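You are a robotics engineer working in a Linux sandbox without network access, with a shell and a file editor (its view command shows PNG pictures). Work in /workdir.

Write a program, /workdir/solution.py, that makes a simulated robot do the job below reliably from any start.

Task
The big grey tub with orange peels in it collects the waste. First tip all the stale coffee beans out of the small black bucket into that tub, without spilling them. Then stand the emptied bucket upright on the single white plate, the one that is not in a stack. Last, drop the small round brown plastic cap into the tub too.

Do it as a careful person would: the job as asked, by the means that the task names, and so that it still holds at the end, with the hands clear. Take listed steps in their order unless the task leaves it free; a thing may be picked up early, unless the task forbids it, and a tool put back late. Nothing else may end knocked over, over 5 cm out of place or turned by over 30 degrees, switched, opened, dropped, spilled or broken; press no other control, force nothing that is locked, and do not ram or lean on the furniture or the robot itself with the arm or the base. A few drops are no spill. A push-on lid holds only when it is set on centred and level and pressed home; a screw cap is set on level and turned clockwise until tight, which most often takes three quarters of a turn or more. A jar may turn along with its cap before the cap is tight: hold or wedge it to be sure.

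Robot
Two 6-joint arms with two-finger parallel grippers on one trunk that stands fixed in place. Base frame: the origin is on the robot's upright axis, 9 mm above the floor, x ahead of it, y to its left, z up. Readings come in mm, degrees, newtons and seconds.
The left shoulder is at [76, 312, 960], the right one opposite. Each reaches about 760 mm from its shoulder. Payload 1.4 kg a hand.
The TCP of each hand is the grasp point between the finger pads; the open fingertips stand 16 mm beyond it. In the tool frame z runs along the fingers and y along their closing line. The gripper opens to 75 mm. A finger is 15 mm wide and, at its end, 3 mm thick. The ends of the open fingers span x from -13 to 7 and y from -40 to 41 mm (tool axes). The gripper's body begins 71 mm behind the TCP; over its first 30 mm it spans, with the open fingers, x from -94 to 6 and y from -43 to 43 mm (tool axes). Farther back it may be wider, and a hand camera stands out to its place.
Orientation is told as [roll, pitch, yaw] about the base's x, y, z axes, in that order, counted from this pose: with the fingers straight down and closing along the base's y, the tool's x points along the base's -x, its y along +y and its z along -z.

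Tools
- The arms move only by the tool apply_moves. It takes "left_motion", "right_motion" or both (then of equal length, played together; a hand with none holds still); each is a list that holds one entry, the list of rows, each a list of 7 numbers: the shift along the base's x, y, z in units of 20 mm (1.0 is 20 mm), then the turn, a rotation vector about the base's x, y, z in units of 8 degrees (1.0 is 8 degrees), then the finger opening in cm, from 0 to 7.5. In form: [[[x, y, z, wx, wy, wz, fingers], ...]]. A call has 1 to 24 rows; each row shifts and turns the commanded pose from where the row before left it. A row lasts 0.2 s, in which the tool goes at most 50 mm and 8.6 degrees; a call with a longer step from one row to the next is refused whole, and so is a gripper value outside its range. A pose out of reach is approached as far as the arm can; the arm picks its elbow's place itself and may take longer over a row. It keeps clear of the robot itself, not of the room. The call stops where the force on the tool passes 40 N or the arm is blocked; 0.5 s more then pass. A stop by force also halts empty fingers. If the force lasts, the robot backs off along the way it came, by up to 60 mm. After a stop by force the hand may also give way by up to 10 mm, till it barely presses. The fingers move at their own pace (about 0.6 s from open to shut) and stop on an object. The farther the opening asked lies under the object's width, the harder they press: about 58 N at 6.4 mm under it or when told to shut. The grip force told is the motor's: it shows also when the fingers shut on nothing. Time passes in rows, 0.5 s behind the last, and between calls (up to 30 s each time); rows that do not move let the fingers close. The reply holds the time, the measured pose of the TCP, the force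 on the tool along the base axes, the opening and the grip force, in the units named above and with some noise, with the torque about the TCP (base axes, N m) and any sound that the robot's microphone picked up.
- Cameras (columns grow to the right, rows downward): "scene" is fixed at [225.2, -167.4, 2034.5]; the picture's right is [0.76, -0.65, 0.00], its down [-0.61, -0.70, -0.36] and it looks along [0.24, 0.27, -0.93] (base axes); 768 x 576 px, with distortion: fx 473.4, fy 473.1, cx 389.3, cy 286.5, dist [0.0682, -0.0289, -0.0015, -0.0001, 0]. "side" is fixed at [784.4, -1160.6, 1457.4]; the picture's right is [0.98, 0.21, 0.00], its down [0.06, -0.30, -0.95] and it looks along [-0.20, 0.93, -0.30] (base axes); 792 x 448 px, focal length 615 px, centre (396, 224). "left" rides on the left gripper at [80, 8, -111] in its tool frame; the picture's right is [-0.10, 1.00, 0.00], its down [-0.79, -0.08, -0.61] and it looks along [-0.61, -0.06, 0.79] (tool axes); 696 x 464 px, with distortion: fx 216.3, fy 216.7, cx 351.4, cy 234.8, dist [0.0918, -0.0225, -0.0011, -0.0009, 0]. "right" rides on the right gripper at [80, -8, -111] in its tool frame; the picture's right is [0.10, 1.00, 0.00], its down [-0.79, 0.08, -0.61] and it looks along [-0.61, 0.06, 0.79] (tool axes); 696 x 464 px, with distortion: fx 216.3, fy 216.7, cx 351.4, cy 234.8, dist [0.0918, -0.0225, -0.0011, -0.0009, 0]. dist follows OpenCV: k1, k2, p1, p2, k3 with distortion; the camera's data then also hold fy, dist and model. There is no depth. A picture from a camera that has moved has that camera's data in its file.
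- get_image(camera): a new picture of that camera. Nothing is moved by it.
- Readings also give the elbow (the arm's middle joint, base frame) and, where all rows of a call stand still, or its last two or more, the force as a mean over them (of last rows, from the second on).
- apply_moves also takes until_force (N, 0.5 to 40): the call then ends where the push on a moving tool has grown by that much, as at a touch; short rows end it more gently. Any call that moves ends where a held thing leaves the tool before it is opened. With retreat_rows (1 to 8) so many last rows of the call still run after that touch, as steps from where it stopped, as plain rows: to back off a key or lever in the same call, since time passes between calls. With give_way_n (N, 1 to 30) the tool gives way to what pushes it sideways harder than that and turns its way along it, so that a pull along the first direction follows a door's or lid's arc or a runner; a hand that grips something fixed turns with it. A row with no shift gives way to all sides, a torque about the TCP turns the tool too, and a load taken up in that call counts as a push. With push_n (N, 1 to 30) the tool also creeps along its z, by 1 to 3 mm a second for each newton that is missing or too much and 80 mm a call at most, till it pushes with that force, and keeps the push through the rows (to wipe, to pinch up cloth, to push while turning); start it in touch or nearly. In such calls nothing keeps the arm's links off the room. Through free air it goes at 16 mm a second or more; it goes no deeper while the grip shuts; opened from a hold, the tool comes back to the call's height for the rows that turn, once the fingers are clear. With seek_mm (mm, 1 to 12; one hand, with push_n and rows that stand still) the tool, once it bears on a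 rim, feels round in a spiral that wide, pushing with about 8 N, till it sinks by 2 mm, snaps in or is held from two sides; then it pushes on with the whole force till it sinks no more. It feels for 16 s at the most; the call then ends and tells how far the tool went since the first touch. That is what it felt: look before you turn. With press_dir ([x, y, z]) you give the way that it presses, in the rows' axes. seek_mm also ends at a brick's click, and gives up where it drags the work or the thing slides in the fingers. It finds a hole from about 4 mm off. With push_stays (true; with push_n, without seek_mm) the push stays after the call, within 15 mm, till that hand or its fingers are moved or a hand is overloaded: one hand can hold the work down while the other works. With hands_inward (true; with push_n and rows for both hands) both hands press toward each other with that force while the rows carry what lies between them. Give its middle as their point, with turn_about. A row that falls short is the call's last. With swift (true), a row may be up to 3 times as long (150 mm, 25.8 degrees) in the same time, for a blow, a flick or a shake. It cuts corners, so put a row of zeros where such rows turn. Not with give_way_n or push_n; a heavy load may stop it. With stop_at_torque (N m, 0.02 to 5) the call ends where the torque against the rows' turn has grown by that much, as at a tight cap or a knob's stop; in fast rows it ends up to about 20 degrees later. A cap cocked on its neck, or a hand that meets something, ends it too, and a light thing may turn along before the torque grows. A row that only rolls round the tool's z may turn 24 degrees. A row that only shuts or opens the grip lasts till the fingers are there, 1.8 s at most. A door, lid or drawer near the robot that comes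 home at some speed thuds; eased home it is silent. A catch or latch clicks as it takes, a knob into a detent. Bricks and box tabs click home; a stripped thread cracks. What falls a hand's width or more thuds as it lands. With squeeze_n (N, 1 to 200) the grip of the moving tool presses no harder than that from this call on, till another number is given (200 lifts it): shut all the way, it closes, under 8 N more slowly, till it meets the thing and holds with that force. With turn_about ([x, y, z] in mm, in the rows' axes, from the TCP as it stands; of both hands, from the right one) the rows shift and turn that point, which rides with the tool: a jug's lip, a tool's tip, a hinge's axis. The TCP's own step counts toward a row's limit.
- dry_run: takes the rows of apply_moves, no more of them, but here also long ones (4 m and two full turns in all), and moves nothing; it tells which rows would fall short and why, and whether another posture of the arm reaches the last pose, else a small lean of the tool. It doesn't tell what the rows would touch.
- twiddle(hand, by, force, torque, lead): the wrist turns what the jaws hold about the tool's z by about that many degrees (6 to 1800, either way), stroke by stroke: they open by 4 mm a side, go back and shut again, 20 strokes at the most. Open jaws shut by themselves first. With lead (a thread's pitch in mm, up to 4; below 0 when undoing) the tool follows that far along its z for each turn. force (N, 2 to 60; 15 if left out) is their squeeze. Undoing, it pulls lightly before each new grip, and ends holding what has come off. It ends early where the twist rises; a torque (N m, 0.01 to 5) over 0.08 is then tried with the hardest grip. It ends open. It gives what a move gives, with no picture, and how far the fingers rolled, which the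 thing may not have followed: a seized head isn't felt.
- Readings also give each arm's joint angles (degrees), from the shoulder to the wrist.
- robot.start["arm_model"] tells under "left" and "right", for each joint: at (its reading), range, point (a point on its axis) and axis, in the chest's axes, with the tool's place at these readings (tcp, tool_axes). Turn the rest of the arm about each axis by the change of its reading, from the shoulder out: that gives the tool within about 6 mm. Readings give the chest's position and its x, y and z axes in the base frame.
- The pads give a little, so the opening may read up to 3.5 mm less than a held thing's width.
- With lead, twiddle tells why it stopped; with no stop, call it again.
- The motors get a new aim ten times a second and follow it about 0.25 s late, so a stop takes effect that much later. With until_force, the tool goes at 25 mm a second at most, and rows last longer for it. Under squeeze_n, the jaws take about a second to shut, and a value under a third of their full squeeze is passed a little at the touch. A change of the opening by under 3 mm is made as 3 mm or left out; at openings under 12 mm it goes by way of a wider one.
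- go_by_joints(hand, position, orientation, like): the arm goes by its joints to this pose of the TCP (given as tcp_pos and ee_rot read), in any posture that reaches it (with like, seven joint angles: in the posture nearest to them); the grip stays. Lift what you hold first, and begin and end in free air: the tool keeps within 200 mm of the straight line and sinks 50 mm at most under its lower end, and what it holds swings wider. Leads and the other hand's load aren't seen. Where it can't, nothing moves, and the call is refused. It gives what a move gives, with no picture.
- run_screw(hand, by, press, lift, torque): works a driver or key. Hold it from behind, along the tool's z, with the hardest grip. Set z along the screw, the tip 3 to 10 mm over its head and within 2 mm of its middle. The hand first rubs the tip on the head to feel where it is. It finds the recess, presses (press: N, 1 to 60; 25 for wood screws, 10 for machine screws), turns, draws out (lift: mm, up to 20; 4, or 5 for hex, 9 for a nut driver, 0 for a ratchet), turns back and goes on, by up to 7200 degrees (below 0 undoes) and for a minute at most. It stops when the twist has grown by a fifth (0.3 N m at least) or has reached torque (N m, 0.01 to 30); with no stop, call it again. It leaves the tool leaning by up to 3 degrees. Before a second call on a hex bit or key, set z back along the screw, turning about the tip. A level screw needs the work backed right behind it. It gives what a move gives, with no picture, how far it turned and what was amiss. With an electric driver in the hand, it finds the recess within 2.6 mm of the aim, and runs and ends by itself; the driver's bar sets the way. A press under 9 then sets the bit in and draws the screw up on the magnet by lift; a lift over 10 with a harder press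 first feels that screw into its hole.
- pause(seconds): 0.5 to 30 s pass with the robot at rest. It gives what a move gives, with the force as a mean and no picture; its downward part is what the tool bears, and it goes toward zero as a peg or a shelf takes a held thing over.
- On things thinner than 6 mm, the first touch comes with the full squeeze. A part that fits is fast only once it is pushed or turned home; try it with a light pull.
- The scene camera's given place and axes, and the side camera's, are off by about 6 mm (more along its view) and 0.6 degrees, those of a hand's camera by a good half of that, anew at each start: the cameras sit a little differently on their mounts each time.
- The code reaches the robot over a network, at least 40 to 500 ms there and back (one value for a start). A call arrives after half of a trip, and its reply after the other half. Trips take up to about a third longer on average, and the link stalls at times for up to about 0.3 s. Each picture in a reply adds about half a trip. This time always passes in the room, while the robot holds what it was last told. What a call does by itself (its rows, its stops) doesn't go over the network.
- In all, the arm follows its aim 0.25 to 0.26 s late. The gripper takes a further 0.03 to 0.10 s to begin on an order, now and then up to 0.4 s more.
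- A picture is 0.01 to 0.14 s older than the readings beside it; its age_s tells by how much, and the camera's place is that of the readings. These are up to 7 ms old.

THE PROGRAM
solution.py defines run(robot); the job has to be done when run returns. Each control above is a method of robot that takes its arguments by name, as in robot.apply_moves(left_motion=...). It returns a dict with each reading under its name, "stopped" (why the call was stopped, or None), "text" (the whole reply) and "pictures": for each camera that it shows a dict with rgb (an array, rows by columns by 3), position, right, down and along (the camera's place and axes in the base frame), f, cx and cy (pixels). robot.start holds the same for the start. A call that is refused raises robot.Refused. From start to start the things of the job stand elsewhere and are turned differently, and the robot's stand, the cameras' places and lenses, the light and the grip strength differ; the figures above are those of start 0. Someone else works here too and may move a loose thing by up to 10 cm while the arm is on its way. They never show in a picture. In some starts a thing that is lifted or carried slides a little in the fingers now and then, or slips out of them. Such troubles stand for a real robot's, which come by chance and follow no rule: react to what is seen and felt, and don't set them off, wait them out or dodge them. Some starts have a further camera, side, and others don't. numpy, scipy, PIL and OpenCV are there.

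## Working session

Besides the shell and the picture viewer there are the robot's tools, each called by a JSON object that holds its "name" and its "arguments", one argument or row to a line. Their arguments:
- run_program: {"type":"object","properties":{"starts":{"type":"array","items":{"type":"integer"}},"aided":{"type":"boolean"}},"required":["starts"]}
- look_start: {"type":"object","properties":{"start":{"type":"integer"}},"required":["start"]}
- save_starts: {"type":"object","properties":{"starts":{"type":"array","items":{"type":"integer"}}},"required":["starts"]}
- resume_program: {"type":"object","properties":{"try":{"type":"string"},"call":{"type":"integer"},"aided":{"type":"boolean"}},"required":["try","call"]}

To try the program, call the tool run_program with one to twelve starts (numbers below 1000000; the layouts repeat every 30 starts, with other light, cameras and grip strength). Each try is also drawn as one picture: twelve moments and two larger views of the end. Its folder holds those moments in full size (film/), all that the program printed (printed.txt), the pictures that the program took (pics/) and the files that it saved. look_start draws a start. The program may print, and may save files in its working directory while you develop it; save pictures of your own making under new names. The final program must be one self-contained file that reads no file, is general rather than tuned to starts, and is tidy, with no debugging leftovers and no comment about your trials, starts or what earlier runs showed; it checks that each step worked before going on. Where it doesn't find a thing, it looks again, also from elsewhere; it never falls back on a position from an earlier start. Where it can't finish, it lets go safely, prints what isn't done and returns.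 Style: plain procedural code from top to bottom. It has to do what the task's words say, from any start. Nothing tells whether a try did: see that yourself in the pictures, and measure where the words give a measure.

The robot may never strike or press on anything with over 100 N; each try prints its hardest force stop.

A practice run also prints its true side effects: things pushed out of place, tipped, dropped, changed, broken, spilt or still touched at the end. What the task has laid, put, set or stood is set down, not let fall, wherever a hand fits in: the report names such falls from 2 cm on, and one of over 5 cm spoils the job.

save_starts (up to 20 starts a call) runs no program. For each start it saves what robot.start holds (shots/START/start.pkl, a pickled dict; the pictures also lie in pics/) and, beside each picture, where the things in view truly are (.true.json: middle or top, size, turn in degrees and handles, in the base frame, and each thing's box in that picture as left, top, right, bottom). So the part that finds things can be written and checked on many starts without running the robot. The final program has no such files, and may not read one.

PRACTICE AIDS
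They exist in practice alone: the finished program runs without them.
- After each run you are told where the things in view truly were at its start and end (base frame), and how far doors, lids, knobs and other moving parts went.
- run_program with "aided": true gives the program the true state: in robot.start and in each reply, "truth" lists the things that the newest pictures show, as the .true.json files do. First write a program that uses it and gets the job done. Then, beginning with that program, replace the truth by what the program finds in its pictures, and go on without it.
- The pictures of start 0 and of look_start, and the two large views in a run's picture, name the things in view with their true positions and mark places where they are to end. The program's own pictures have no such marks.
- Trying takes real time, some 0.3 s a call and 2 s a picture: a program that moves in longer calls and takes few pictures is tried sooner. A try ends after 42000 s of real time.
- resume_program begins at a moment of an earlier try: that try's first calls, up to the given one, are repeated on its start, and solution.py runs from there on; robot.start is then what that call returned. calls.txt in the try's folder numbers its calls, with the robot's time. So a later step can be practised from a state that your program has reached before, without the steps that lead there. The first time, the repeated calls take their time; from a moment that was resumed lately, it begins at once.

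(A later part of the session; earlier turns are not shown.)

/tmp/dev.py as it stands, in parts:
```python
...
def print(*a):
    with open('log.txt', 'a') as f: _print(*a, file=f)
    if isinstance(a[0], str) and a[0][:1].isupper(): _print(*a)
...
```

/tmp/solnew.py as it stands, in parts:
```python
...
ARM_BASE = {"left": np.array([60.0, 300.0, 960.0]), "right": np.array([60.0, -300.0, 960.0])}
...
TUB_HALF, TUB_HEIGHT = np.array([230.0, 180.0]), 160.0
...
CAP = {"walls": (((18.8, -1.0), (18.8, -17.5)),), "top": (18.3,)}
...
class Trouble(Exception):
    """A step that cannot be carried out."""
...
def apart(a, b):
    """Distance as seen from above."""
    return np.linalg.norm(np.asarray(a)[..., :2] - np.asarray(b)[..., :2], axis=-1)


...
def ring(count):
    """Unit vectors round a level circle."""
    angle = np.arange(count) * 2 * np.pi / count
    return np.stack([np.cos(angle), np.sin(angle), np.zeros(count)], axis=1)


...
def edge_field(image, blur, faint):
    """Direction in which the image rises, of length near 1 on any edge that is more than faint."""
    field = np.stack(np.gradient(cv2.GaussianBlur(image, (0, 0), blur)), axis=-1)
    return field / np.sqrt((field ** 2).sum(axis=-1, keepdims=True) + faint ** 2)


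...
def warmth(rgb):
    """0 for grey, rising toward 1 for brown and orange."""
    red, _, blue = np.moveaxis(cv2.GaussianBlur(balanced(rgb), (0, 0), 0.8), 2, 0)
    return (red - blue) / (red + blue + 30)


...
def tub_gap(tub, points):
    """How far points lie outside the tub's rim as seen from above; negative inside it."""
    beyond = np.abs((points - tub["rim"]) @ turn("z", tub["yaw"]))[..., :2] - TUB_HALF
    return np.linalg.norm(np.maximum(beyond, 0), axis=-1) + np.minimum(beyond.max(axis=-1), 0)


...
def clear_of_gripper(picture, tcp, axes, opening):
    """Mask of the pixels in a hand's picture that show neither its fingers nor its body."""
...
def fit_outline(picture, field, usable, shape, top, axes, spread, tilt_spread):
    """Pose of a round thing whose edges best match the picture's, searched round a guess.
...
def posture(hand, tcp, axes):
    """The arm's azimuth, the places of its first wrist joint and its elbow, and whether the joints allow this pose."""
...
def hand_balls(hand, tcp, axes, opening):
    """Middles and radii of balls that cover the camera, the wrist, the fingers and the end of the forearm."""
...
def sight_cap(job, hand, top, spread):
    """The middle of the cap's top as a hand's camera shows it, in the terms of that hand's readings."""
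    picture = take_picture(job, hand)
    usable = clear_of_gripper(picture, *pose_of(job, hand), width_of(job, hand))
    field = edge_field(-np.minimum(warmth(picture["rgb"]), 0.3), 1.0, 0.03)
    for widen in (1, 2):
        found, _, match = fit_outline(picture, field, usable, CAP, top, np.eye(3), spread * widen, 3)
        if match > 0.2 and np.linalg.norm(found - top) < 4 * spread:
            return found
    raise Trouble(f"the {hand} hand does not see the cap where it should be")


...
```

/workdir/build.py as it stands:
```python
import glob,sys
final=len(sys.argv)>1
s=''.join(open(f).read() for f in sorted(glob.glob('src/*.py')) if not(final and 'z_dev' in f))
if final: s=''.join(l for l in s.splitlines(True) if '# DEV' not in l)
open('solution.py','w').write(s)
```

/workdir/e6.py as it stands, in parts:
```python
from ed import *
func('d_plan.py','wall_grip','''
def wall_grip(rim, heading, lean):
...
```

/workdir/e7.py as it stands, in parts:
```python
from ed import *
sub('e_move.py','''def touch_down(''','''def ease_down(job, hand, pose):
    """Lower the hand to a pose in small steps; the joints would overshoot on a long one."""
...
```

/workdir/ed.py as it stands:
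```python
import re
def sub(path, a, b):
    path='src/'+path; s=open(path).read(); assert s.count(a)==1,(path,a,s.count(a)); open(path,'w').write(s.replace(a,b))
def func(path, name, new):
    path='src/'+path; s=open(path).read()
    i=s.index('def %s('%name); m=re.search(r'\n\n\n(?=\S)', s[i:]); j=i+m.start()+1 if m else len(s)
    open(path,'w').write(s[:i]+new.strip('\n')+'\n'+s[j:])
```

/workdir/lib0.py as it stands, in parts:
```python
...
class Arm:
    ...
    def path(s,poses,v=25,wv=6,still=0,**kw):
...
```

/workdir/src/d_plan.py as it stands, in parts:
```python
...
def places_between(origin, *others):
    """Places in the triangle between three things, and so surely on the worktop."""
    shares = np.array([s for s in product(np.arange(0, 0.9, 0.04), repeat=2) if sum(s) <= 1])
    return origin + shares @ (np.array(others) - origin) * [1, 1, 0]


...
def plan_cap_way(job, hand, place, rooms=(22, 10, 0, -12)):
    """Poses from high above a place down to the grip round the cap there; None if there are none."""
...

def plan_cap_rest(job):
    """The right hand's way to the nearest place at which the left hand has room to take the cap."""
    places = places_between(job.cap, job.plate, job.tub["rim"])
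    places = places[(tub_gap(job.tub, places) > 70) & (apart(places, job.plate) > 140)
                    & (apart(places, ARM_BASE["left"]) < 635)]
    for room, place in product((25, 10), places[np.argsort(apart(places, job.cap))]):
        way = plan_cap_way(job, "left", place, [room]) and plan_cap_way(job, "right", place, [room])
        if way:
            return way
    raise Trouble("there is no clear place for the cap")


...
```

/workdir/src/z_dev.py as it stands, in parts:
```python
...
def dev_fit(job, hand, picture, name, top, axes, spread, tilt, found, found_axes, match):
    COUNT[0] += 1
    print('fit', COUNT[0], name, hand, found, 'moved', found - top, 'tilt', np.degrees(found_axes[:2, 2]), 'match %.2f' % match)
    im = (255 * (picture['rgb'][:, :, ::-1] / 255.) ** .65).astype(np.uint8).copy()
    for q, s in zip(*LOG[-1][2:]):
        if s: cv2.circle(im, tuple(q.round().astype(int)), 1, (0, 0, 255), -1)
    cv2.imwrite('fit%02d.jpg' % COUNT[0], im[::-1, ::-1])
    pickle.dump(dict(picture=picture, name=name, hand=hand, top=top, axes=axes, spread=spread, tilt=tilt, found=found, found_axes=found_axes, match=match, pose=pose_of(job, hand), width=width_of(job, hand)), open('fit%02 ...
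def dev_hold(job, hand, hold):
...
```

View /workdir/v/a.jpg

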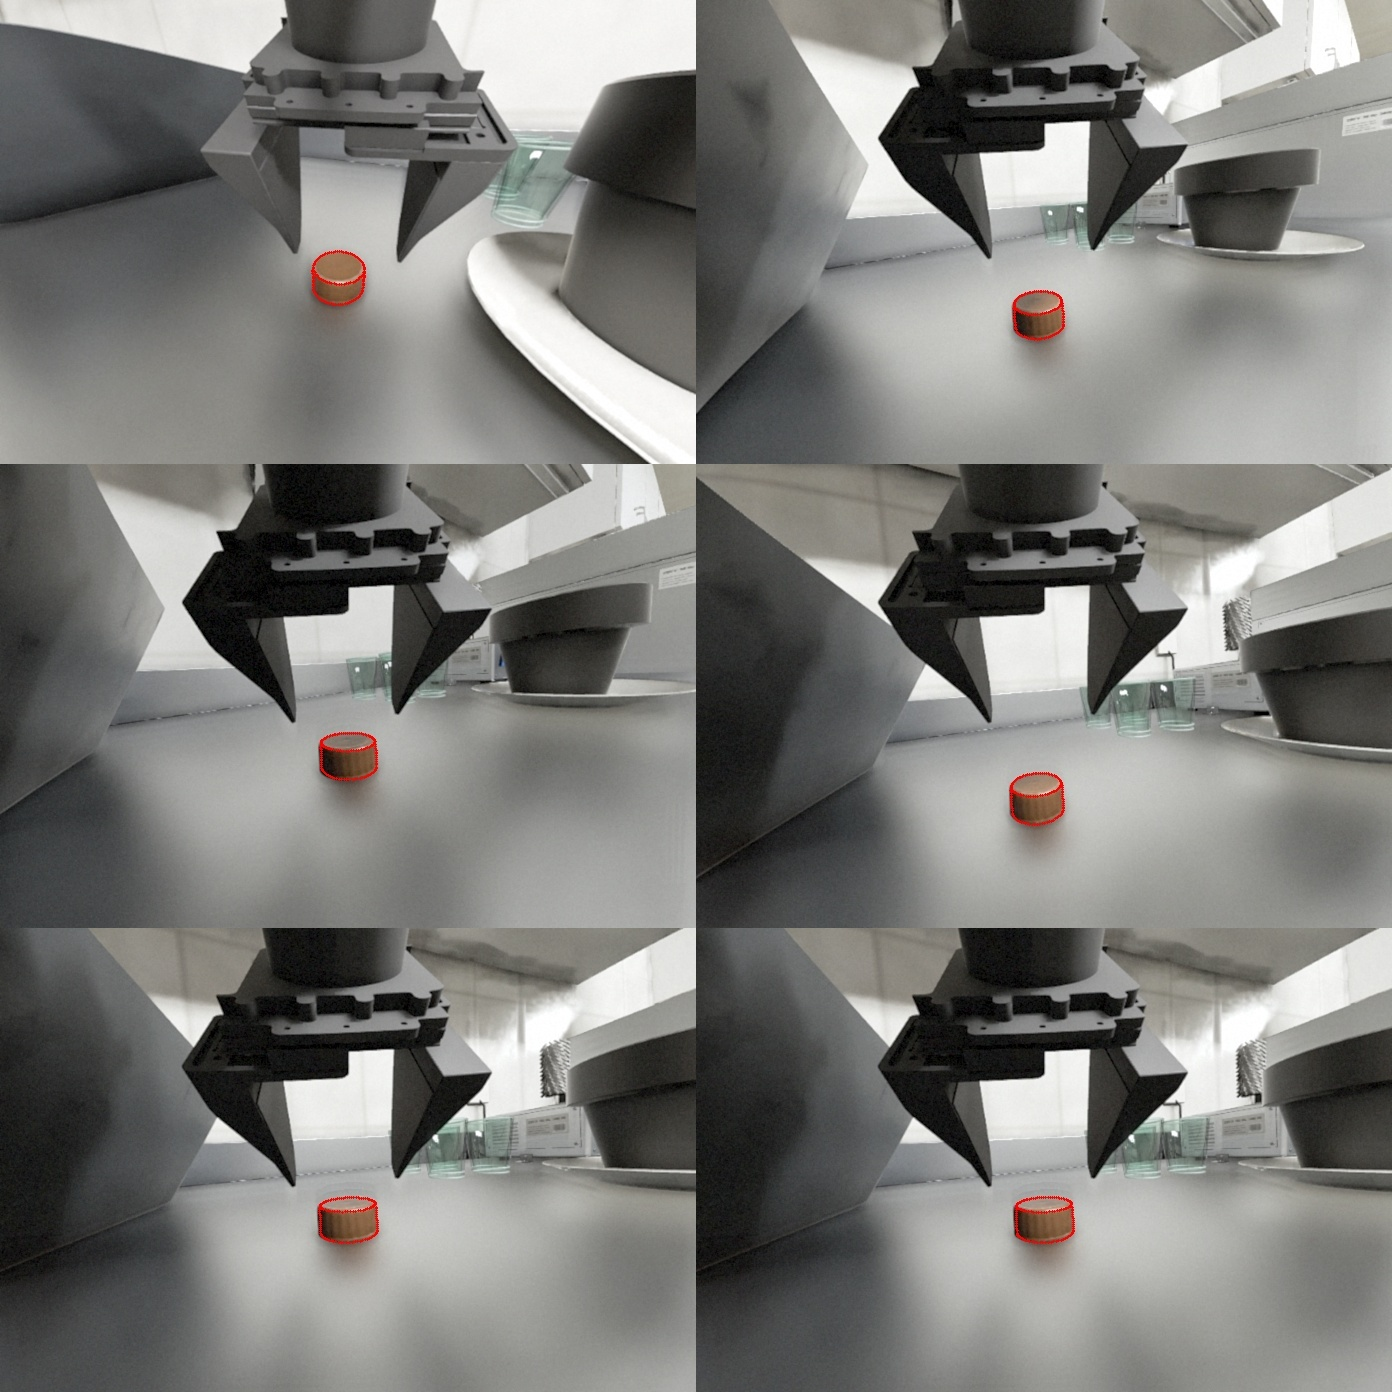

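```bash
cd /workdir && python3 build.py final && cp solution.py /tmp/solnew.py && cp solution_v28.py solution.py && cat t_capfar2.py && cat > t_cl.py <<'E'
import sys; sys.path.insert(0,'/tmp')
from solnew import *
import pickle, json
np.set_printoptions(precision=1,suppress=True,linewidth=200)
tub={'rim':np.array([679,252,1031.]),'yaw':-3}
for n in (23,24,27,28):
    d=pickle.load(open(f'runs/030_start8/fit{n}.pkl','rb'))
    tcp,ax=d['pose']
    m,r=hand_balls('left',tcp,ax,68)
    g=np.maximum(np.abs(tub_gap(tub,m)+20)-20, m[:,2]-1031)-r
    print(n,tcp); print(np.c_[m,r,tub_gap(tub,m),g][[0,1,2,3,-1]])
    print(posture('left',tcp,ax)[1])
E
python3 t_cl.py; grep -n "cap plan\|found tub\|Test" runs/030_start15/log.txt | cut -c1-150; cat runs/030_start15/printed.txt | tail; python3 -c "
import pickle
d=pickle.load(open('shots/8/start.pkl','rb'))
import json; print(json.dumps(d['arm_model']['left'])[:1500])"
```

```text
import json,glob,pickle,sys,time
sys.path.insert(0,'/tmp')
from solnew import *
from multiprocessing import Pool
def one(s):
    T={t['name']:t for f in glob.glob(f'shots/{s}/pics/*.true.json') for t in json.load(open(f))['things']}
    d=pickle.load(open(f'shots/{s}/start.pkl','rb'));sh=np.array([4,0,6.])
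    P=lambda n,h:np.array([*T[n]['centre'][:2],880.+h])
    job=SimpleNamespace(shift={h:sh for h in ARM_BASE},tub=dict(rim=P('bussing tub',160),yaw=T['bussing tub']['yaw']),plate=P('breakfast plate',22),bucket=P('breakfast plate',126),glasses=find_glasses(d['pictures']['scene'],880.))
    plan_drop(job,'left');out=[]
    for k,v in enumerate([0*UP,*ring(8)*90]):
        job.cap=c=P('lid',13)+v
        if tub_gap(job.tub,c)<20 or apart(c,job.bucket)<120: continue
        if plan_cap_way(job,'left',c,[0]): r='ok'
        elif plan_cap_way(job,'right',c):
            try: w=plan_cap_rest(job);r='relay'
            except Trouble: r='norest'
        else: r='tight' if plan_cap_way(job,'left',c) else 'none'
        out.append((r+('0' if k==0 else ''),s,c[:2].astype(int).tolist(),int(tub_gap(job.tub,c))))
    return out
if __name__=='__main__':
    R=sum(Pool(2).map(one,list(range(0,30))+list(range(200,240))),[])
    from collections import Counter
    print(Counter(r[0] for r in R),[r for r in R if r[0][:2] not in ('ok','re')])
23 [590.9 -20.2 941.3]
[[ 475.5   49.7  964.2   22.    32.7   10.7]
 [ 502.9   33.1  995.8   14.    47.8   33.8]
 [ 542.6    9.  1061.2   33.    69.8   36.8]
 [ 518.    24.  1090.4   36.    56.2   23.4]
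 [ 473.5   50.8 1143.1   45.    31.7   67.1]]
[[ 473.5   50.8 1143.1]
 [ 258.5  180.3 1117.6]]
24 [608.2 -25.8 915.9]
[[ 492.4   43.8  937.6   22.    37.7   15.7]
 [ 519.6   27.4  969.5   14.    52.6   38.6]
 [ 558.9    3.7 1035.3   33.    74.2   41.2]
 [ 534.    18.6 1064.2   36.    60.6   24.6]
 [ 488.9   45.4 1116.5   45.    36.3   40.5]]
[[ 488.9   45.4 1116.5]
 [ 272.8  173.7 1094. ]]
27 [590.2 -27.3 948.4]
[[ 458.8   10.2  956.1   22.    73.    51. ]
 [ 486.     2.2  991.1   14.    79.6   65.6]
 [ 523.2   -8.9 1061.3   33.    88.7   55.7]
 [ 492.5   -0.4 1087.1   36.    81.8   45.8]
 [ 446.4   31.7 1135.2   45.    52.2   59.2]]
[[ 446.4   31.7 1135.2]
 [ 239.1  175.6 1134.5]]
28 [609.4 -27.6 913.6]
[[ 478.2    9.5  924.6   22.    72.7   50.7]
 [ 506.3    1.8  958.9   14.    78.9   64.9]
 [ 545.4   -8.7 1028.1   33.    87.4   54.4]
 [ 515.4   -0.1 1054.7   36.    80.3   44.3]
 [ 469.3   30.3 1103.9   45.    52.4   27.9]]
[[ 469.3   30.3 1103.9]
 [ 258.7  169.1 1109. ]]
5:found tub {'rim': array([ 668.,  311., 1040.]), 'yaw': np.float64(-1.5)} [('tub', 0.77)]
42:found tub {'rim': array([ 668.,  311., 1040.]), 'yaw': np.float64(-1.5)} [('fit', 0.62), ('tub', 0.77)]
75:found tub {'rim': array([ 668.,  311., 1040.]), 'yaw': np.float64(-1.5)} [('cap', 0.3), ('tub', 0.77)]
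125:found tub {'rim': array([ 668.,  311., 1040.]), 'yaw': np.float64(-1.5)} [('plate', 0.59), ('tub', 0.77)]
131:Test place [496.  108.  892.6]
132:cap plan right [463.6  21.3 894.3] [ 33.1  26.3 -90.6]
167:found tub {'rim': array([ 668.,  311., 1040.]), 'yaw': np.float64(-3.0)} [('fit', 0.33), ('tub', 0.77)]
171:cap plan right [483.7 121.9 894.3] [ 19.7  74.  -64.3]
206:cap plan left [491.9  51.1 915.5] [ 50.    0.2 -86.6]
226:found tub {'rim': array([ 668.,  314., 1040.]), 'yaw': np.float64(-3.0)} [('fit', 0.34), ('tub', 0.78)]
236:found tub {'rim': array([ 668.,  314., 1040.]), 'yaw': np.float64(-3.0)} [('tub', 0.78), ('tub', 0.78)]
Test place [496.  108.  892.6]
Done.
{"at": [10.89, 7.64, 0.0, 118.75, 53.75, 89.99, 11.01], "range": [[-148.0, 173.0], [-88.0, 118.0], [0.0, 0.0], [2.0, 175.0], [-88.0, 88.0], [2.0, 178.0], [-118.0, 118.0]], "point": [[60.0, 300.0, -40.9], [79.6, 296.2, 0.0], [79.6, 296.2, 0.0], [114.1, 289.6, 261.7], [342.7, 245.6, 164.6], [381.4, 238.2, 90.5], [342.5, 245.7, 55.3]], "axis": [[0.0, 0.0, -1.0], [0.1889, 0.982, 0.0], [0.0, 0.0, 0.0], [0.1889, 0.982, 0.0], [0.1889, 0.982, 0.0], [0.982, -0.1889, -0.0023], [0.0023, -0.0003, 1.0]], "slides": [false, false, false, false, false, false, false], "tcp": [298.2, 245.6, -75.6], "tool_axes": [[-1.0, -0.0021, 0.0023], [-0.0021, 1.0, 0.0003], [-0.0023, 0.0003, -1.0]]}
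```

```bash
cd /workdir && cat > t_capm.py <<'E'
import sys; sys.path.insert(0,'/tmp')
from solnew import *
import pickle, glob, re
from multiprocessing import Pool
np.set_printoptions(precision=1,suppress=True,linewidth=200)
F=[]
for l in sorted(glob.glob('runs/0[23]*/log.txt')):
    for m in re.finditer(r'^fit (\d+) cap',open(l).read(),re.M):
        F.append(l.replace('log.txt','fit%02d.pkl'%int(m.group(1))))
import os
F=[f for f in F if os.path.exists(f)]
def one(f):
    d=pickle.load(open(f,'rb')); p=d['picture']
    usable=clear_of_gripper(p,*d['pose'],d['width'])
    field=edge_field(-np.minimum(warmth(p["rgb"]), 0.3), 1.0, 0.03)
    rng=np.random.default_rng(abs(hash(f))%1000); out=[]
    for k in range(3):
        v=ring(36)[rng.integers(36)]*rng.uniform(30,100)
        for widen in (1,2):
            found,_,m=fit_outline(p,field,usable,CAP,d['found']+v,np.eye(3),d['spread']*widen,3)
            if np.linalg.norm(found-d['found']-v)<4*d['spread']:
                out.append((round(float(m),2),round(float(np.linalg.norm(found-d['found']))),round(float(d['match']),2)))
    return out
if __name__=='__main__':
    print(len(F))
    R=sum(Pool(2).map(one,F[::3]),[])
    print(sorted([r for r in R if r[1]>8])[::-1][:30]); print(len(R),sum(r[1]<=8 for r in R))
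E
time OMP_NUM_THREADS=1 python3 t_capm.py
```

```text
68
[(0.16, 92, 0.27), (0.04, 68, 0.19), (0.04, 67, 0.19), (0.04, 64, 0.18), (0.04, 55, 0.39), (0.04, 53, 0.36), (0.04, 45, 0.34), (0.04, 41, 0.18), (0.04, 38, 0.18), (0.04, 37, 0.34), (0.04, 37, 0.19), (0.03, 84, 0.34), (0.03, 51, 0.3), (0.03, 39, 0.33), (0.02, 82, 0.37), (0.02, 59, 0.33), (0.02, 46, 0.34), (0.01, 55, 0.34), (0.01, 39, 0.18), (0.0, 98, 0.17), (0.0, 98, 0.17), (0.0, 97, 0.18), (0.0, 97, 0.18), (0.0, 97, 0.17), (0.0, 97, 0.17), (0.0, 95, 0.18), (0.0, 92, 0.31), (0.0, 91, 0.34), (0.0, 91, 0.34), (0.0, 91, 0.31)]
48 4
real	0m39.641s
user	1m1.134s
sys	0m4.497s
```

```bash
cd /workdir && python3 - <<'E'
from ed import *
sub('e_move.py','if match > 0.2 and np.linalg','if match > 0.13 and np.linalg')
func('d_plan.py','plan_cap_rest','''def plan_cap_rest(job):
    """The right hand's way to the nearest place at which the left hand has room to take the cap."""
    places = places_between(job.cap, job.plate, job.tub["rim"] - [TUB_HALF[0] - 30, 0, 0])
    places = places[(tub_gap(job.tub, places) > 70) & (apart(places, job.plate) > 140)
                    & (apart(places, ARM_BASE["left"]) < 625)]
    for room, place in product((40, 25, 10), places[np.argsort(apart(places, job.cap))]):
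        way = plan_cap_way(job, "left", place, [room]) and plan_cap_way(job, "right", place, [room])
        if way:
            return way
    raise Trouble("there is no clear place for the cap")
''')
E
python3 build.py final && cp solution.py /tmp/solnew.py && sed -i "s/try: w=plan_cap_rest(job);r='relay'/try:\n                w=plan_cap_rest(job);r='relay';q=w[2][0]-sh;v=plan_cap_way(job,'left',q);print(s,c[:2].round(),q[:2].round(),round(clearance(job,'left',v,68,job.bucket)),round(tilt_of(-v[2][1])),end=' | ')/" t_capfar2.py && time OMP_NUM_THREADS=1 python3 t_capfar2.py | tail -c 5000; diff runs/030_start8/solution.py <(python3 build.py; cat solution.py) | head -60
```

```text
Counter({'ok': 434, 'relay': 98, 'ok0': 70, 'none': 3}) [('none', 23, [455, 230], 20), ('none', 203, [455, 230], 20), ('none', 233, [455, 230], 20)]
526c526
<     places = places_between(job.cap, job.plate, job.tub["rim"])
---
>     places = places_between(job.cap, job.plate, job.tub["rim"] - [TUB_HALF[0] - 30, 0, 0])
528,529c528,529
<                     & (apart(places, ARM_BASE["left"]) < 635)]
<     for room, place in product((25, 10), places[np.argsort(apart(places, job.cap))]):
---
>                     & (apart(places, ARM_BASE["left"]) < 625)]
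>     for room, place in product((40, 25, 10), places[np.argsort(apart(places, job.cap))]):
779c779
<         if match > 0.2 and np.linalg.norm(found - top) < 4 * spread:
---
>         if match > 0.13 and np.linalg.norm(found - top) < 4 * spread:
1139,1151d1138
< 
< _fetch_cap = fetch_cap
< def fetch_cap(job):
<     if 'moved' not in SEEN:
<         SEEN.add('moved')
<         if job.cap[1] < -75:
<             place = job.cap + [65, -65, 0]
<         else:
<             place = next(job.cap + [20, d, 0] for d in range(0, 200, 2) if tub_gap(job.tub, job.cap + [20, d, 0]) < 28)
<         print('Test place', place)
<         way = plan_cap_way(job, 'right', place)
<         pick_cap(job, 'right'); lay_cap(job, 'right', way); park(job, 'right'); survey(job)
<     _fetch_cap(job)
real	1m21.762s
user	2m13.967s
sys	0m0.485s
```

```bash
cd /workdir && tail -13 runs/030_start8/solution.py > hack_cap.txt && python3 build.py && cat hack_cap.txt >> solution.py && python3 -c "import ast;ast.parse(open('solution.py').read())"
```

```text
(no output)
```

{"name": "run_program", "arguments": {
  "starts": [8,15,3,11,19,27],
  "aided": true
}}

```text
start 8: the program ran to its end; ended at 397 s after 191 calls; force stops 0; side effects: none; picture: runs/031_start8/film.png
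truly, at the start (base frame, mm): table bin middle [616.0, -82.0, 930.0], turned 100.0 degrees; bussing tub middle [679.0, 252.0, 951.0], turned 177.0 degrees; breakfast plate middle [576.0, -358.0, 883.0], turned 81.0 degrees; lid middle [490.0, -103.0, 880.0], turned 89.0 degrees; squeezed orange peel middle [585.0, 268.0, 890.0], turned -103.0 degrees; squeezed orange peel middle [678.0, 232.0, 890.0], turned -143.0 degrees; clean bench third drawer middle [603.0, -69.0, 739.0], slid to 0.0 (shut 0.0, open 350.0); clean bench second drawer middle [613.0, 480.0, 739.0], slid to 0.0 (shut 0.0, open 350.0); water-spotted glass middle [749.0, -336.0, 916.0], turned 89.0 degrees; juice glass middle [750.0, -246.0, 916.0], turned 89.0 degrees
truly, at the end (base frame, mm): table bin middle [582.0, -357.0, 939.0], turned 47.0 degrees; bussing tub middle [679.0, 252.0, 951.0], turned 177.0 degrees; breakfast plate middle [576.0, -358.0, 883.0], turned 81.0 degrees; lid middle [673.0, 264.0, 905.0], turned 105.0 degrees
truly, parts that move: clean bench third drawer slides from 0 (shut) to 350 (open) mm: 0 at the start, 0 to 0 on the way, 0 at the end; clean bench second drawer slides from 0 (shut) to 350 (open) mm: 0 at the start, 0 to 0 on the way, 0 at the end; glass polisher switch turns from -11 (shut) to 11 (open) degrees: -11 at the start, -11 to -11 on the way, -11 at the end; polisher brush turns from 0 (shut) to 360 (open) degrees: 0 at the start, 0 to 0 on the way, 0 at the end
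Test place [ 561.  -163.   892.6]
Done.

start 15: the program ran to its end; ended at 351 s after 189 calls; force stops 0; side effects: none; picture: runs/031_start15/film.png
truly, at the start (base frame, mm): table bin middle [619.0, -35.0, 941.0], turned -179.0 degrees; bussing tub middle [659.0, 306.0, 962.0], turned 178.0 degrees; breakfast plate middle [543.0, -300.0, 893.0], turned -60.0 degrees; lid middle [469.0, 22.0, 891.0], turned 88.0 degrees; squeezed orange peel middle [564.0, 319.0, 900.0], turned -102.0 degrees; clean bench third drawer middle [579.0, -51.0, 749.0], slid to 0.0 (shut 0.0, open 350.0); clean bench fourth drawer middle [560.0, -600.0, 749.0], slid to 0.0 (shut 0.0, open 350.0); water-spotted glass middle [720.0, -320.0, 926.0], turned 88.0 degrees; juice glass middle [723.0, -230.0, 926.0], turned 88.0 degrees
truly, at the end (base frame, mm): table bin middle [544.0, -299.0, 949.0], turned 142.0 degrees; bussing tub middle [658.0, 308.0, 962.0], turned 177.0 degrees; breakfast plate middle [543.0, -300.0, 893.0], turned -60.0 degrees; lid middle [693.0, 303.0, 915.0], turned 115.0 degrees; squeezed orange peel middle [563.0, 322.0, 900.0], turned -103.0 degrees
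truly, parts that move: clean bench third drawer slides from 0 (shut) to 350 (open) mm: 0 at the start, 0 to 0 on the way, 0 at the end; clean bench fourth drawer slides from 0 (shut) to 350 (open) mm: 0 at the start, 0 to 0 on the way, 0 at the end; glass polisher switch turns from -11 (shut) to 11 (open) degrees: -11 at the start, -11 to -11 on the way, -11 at the end; polisher brush turns from 0 (shut) to 360 (open) degrees: 0 at the start, 0 to 0 on the way, 0 at the end; clean bench second drawer slides from 0 (shut) to 350 (open) mm: 0 at the start, 0 to 0 on the way, 0 at the end
Test place [496.  108.  892.6]
Done.

start 3: the program ran to its end; ended at 336 s after 183 calls; force stops 0; side effects: none; picture: runs/031_start3/film.png
truly, at the start (base frame, mm): table bin middle [660.0, 77.0, 941.0], turned -166.0 degrees; bussing tub middle [631.0, 360.0, 962.0], turned -176.0 degrees; breakfast plate middle [601.0, -175.0, 894.0], turned -176.0 degrees; lid middle [471.0, 59.0, 891.0], turned 94.0 degrees; squeezed orange peel middle [536.0, 364.0, 900.0], turned -96.0 degrees; clean bench fourth drawer middle [623.0, -513.0, 749.0], slid to 0.0 (shut 0.0, open 350.0); squeezed orange peel middle [632.0, 340.0, 900.0], turned -136.0 degrees; clean bench second drawer middle [549.0, 584.0, 749.0], slid to 0.0 (shut 0.0, open 350.0)
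truly, at the end (base frame, mm): table bin middle [598.0, -173.0, 949.0], turned 156.0 degrees; bussing tub middle [629.0, 366.0, 962.0], turned -178.0 degrees; breakfast plate middle [601.0, -175.0, 894.0], turned -176.0 degrees; lid middle [665.0, 366.0, 914.0], turned 116.0 degrees; squeezed orange peel middle [534.0, 372.0, 900.0], turned -98.0 degrees
truly, parts that move: clean bench fourth drawer slides from 0 (shut) to 350 (open) mm: 0 at the start, 0 to 0 on the way, 0 at the end; clean bench second drawer slides from 0 (shut) to 350 (open) mm: 0 at the start, 0 to 0 on the way, 0 at the end; clean bench third drawer slides from 0 (shut) to 350 (open) mm: 0 at the start, 0 to 0 on the way, 0 at the end; eighth double wall unit light button slides from 0 (shut) to 2 (open) mm: -0 at the start, -0 to -0 on the way, -0 at the end; glass polisher switch turns from -11 (shut) to 11 (open) degrees: -11 at the start, -11 to -11 on the way, -11 at the end; polisher brush turns from 0 (shut) to 360 (open) degrees: 0 at the start, 0 to 0 on the way, 0 at the end
Test place [482.  142.  892.6]
Done.

start 11: the program ran to its end; ended at 345 s after 186 calls; force stops 0; side effects: none; picture: runs/031_start11/film.png
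truly, at the start (base frame, mm): table bin middle [570.0, -25.0, 929.0], turned -96.0 degrees; bussing tub middle [611.0, 300.0, 950.0], turned 14.0 degrees; breakfast plate middle [491.0, -308.0, 882.0], turned -15.0 degrees; lid middle [414.0, -43.0, 879.0], turned 89.0 degrees; clean bench fourth drawer middle [516.0, -548.0, 738.0], slid to 0.0 (shut 0.0, open 350.0); water-spotted glass middle [672.0, -265.0, 915.0], turned 89.0 degrees; squeezed orange peel middle [521.0, 267.0, 889.0], turned 14.0 degrees; juice glass middle [674.0, -175.0, 915.0], turned 89.0 degrees; glass polisher switch middle [642.0, -511.0, 930.0], turned to -11.0 degrees (shut -11.0, open 11.0); clean bench third drawer middle [528.0, 2.0, 738.0], slid to 0.0 (shut 0.0, open 350.0); squeezed orange peel middle [606.0, 320.0, 889.0], turned 54.0 degrees; clean bench second drawer middle [539.0, 552.0, 738.0], slid to 0.0 (shut 0.0, open 350.0)
truly, at the end (base frame, mm): table bin middle [492.0, -310.0, 938.0], turned -131.0 degrees; bussing tub middle [611.0, 300.0, 950.0], turned 14.0 degrees; breakfast plate middle [491.0, -308.0, 882.0], turned -15.0 degrees; lid middle [629.0, 277.0, 896.0], turned 77.0 degrees
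truly, parts that move: clean bench fourth drawer slides from 0 (shut) to 350 (open) mm: 0 at the start, 0 to 0 on the way, 0 at the end; glass polisher switch turns from -11 (shut) to 11 (open) degrees: -11 at the start, -11 to -11 on the way, -11 at the end; clean bench third drawer slides from 0 (shut) to 350 (open) mm: 0 at the start, 0 to 0 on the way, 0 at the end; clean bench second drawer slides from 0 (shut) to 350 (open) mm: 0 at the start, 0 to 0 on the way, 0 at the end; eighth double wall unit light button slides from 0 (shut) to 2 (open) mm: -0 at the start, -0 to -0 on the way, -0 at the end; polisher brush turns from 0 (shut) to 360 (open) degrees: 0 at the start, 0 to 0 on the way, 0 at the end
Test place [414.   40.  892.6]
Done.

start 19: the program ran to its end; ended at 371 s after 214 calls; force stops 0; side effects: none; picture: runs/031_start19/film.png
truly, at the start (base frame, mm): table bin middle [659.0, -71.0, 948.0], turned 86.0 degrees; bussing tub middle [638.0, 248.0, 969.0], turned 169.0 degrees; breakfast plate middle [517.0, -298.0, 901.0], turned -108.0 degrees; lid middle [509.0, -60.0, 898.0], turned 86.0 degrees; squeezed orange peel middle [547.0, 276.0, 908.0], turned -111.0 degrees; clean bench third drawer middle [584.0, -60.0, 756.0], slid to 0.0 (shut 0.0, open 350.0); clean bench fourth drawer middle [544.0, -609.0, 756.0], slid to 0.0 (shut 0.0, open 350.0); water-spotted glass middle [714.0, -334.0, 933.0], turned 86.0 degrees; juice glass middle [721.0, -245.0, 933.0], turned 86.0 degrees
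truly, at the end (base frame, mm): table bin middle [524.0, -294.0, 957.0], turned 52.0 degrees; bussing tub middle [639.0, 250.0, 969.0], turned 168.0 degrees; breakfast plate middle [517.0, -298.0, 901.0], turned -108.0 degrees; lid middle [632.0, 268.0, 922.0], turned 124.0 degrees
truly, parts that move: clean bench third drawer slides from 0 (shut) to 350 (open) mm: 0 at the start, 0 to 0 on the way, 0 at the end; clean bench fourth drawer slides from 0 (shut) to 350 (open) mm: 0 at the start, 0 to 0 on the way, 0 at the end; glass polisher switch turns from -11 (shut) to 11 (open) degrees: -11 at the start, -11 to -11 on the way, -11 at the end; polisher brush turns from 0 (shut) to 360 (open) degrees: 0 at the start, 0 to 0 on the way, 0 at the end
Test place [530.   58.  892.6]
Done.

start 27: the program ran to its end; ended at 260 s after 145 calls; force stops 0; side effects: none; picture: runs/031_start27/film.png
truly, at the start (base frame, mm): table bin middle [529.0, -106.0, 932.0], turned -97.0 degrees; bussing tub middle [582.0, 256.0, 953.0], turned 0.0 degrees; breakfast plate middle [465.0, -394.0, 884.0], turned 18.0 degrees; lid middle [411.0, -101.0, 882.0], turned 85.0 degrees; clean bench third drawer middle [529.0, -59.0, 740.0], slid to 0.0 (shut 0.0, open 350.0); squeezed orange peel middle [487.0, 245.0, 891.0], turned 0.0 degrees; juice glass middle [661.0, -246.0, 917.0], turned 85.0 degrees; water-spotted glass middle [653.0, -336.0, 917.0], turned 85.0 degrees; squeezed orange peel middle [582.0, 276.0, 891.0], turned 40.0 degrees; clean bench fourth drawer middle [476.0, -606.0, 740.0], slid to 0.0 (shut 0.0, open 350.0)
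truly, at the end (base frame, mm): table bin middle [468.0, -391.0, 940.0], turned -155.0 degrees; bussing tub middle [582.0, 256.0, 953.0], turned 0.0 degrees; breakfast plate middle [465.0, -394.0, 884.0], turned 18.0 degrees; lid middle [569.0, 244.0, 906.0], turned 118.0 degrees; glass polisher switch middle [604.0, -578.0, 932.0], turned to -11.0 degrees (shut -11.0, open 11.0); squeezed orange peel middle [487.0, 245.0, 891.0], turned 0.0 degrees
truly, parts that move: clean bench third drawer slides from 0 (shut) to 350 (open) mm: 0 at the start, 0 to 0 on the way, 0 at the end; clean bench fourth drawer slides from 0 (shut) to 350 (open) mm: 0 at the start, 0 to 0 on the way, 0 at the end; glass polisher switch turns from -11 (shut) to 11 (open) degrees: -11 at the start, -11 to -11 on the way, -11 at the end; polisher brush turns from 0 (shut) to 360 (open) degrees: 0 at the start, 0 to 0 on the way, 0 at the end; clean bench second drawer slides from 0 (shut) to 350 (open) mm: 0 at the start, 0 to 0 on the way, 0 at the end
Test place [ 481.  -161.   892.6]
Done.
```

```bash
cd /workdir && python3 build.py final && cp solution.py solution_v29.py && rm -rf src_bak5 && cp -r src src_bak5 && awk 'length>120' solution.py; grep -n "DEV\|dev_\|LOG" solution.py; python3 -m pyflakes solution.py 2>&1 | head; wc -l solution.py
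```

```text
python3.13: No module named pyflakes
1073 solution.py
```

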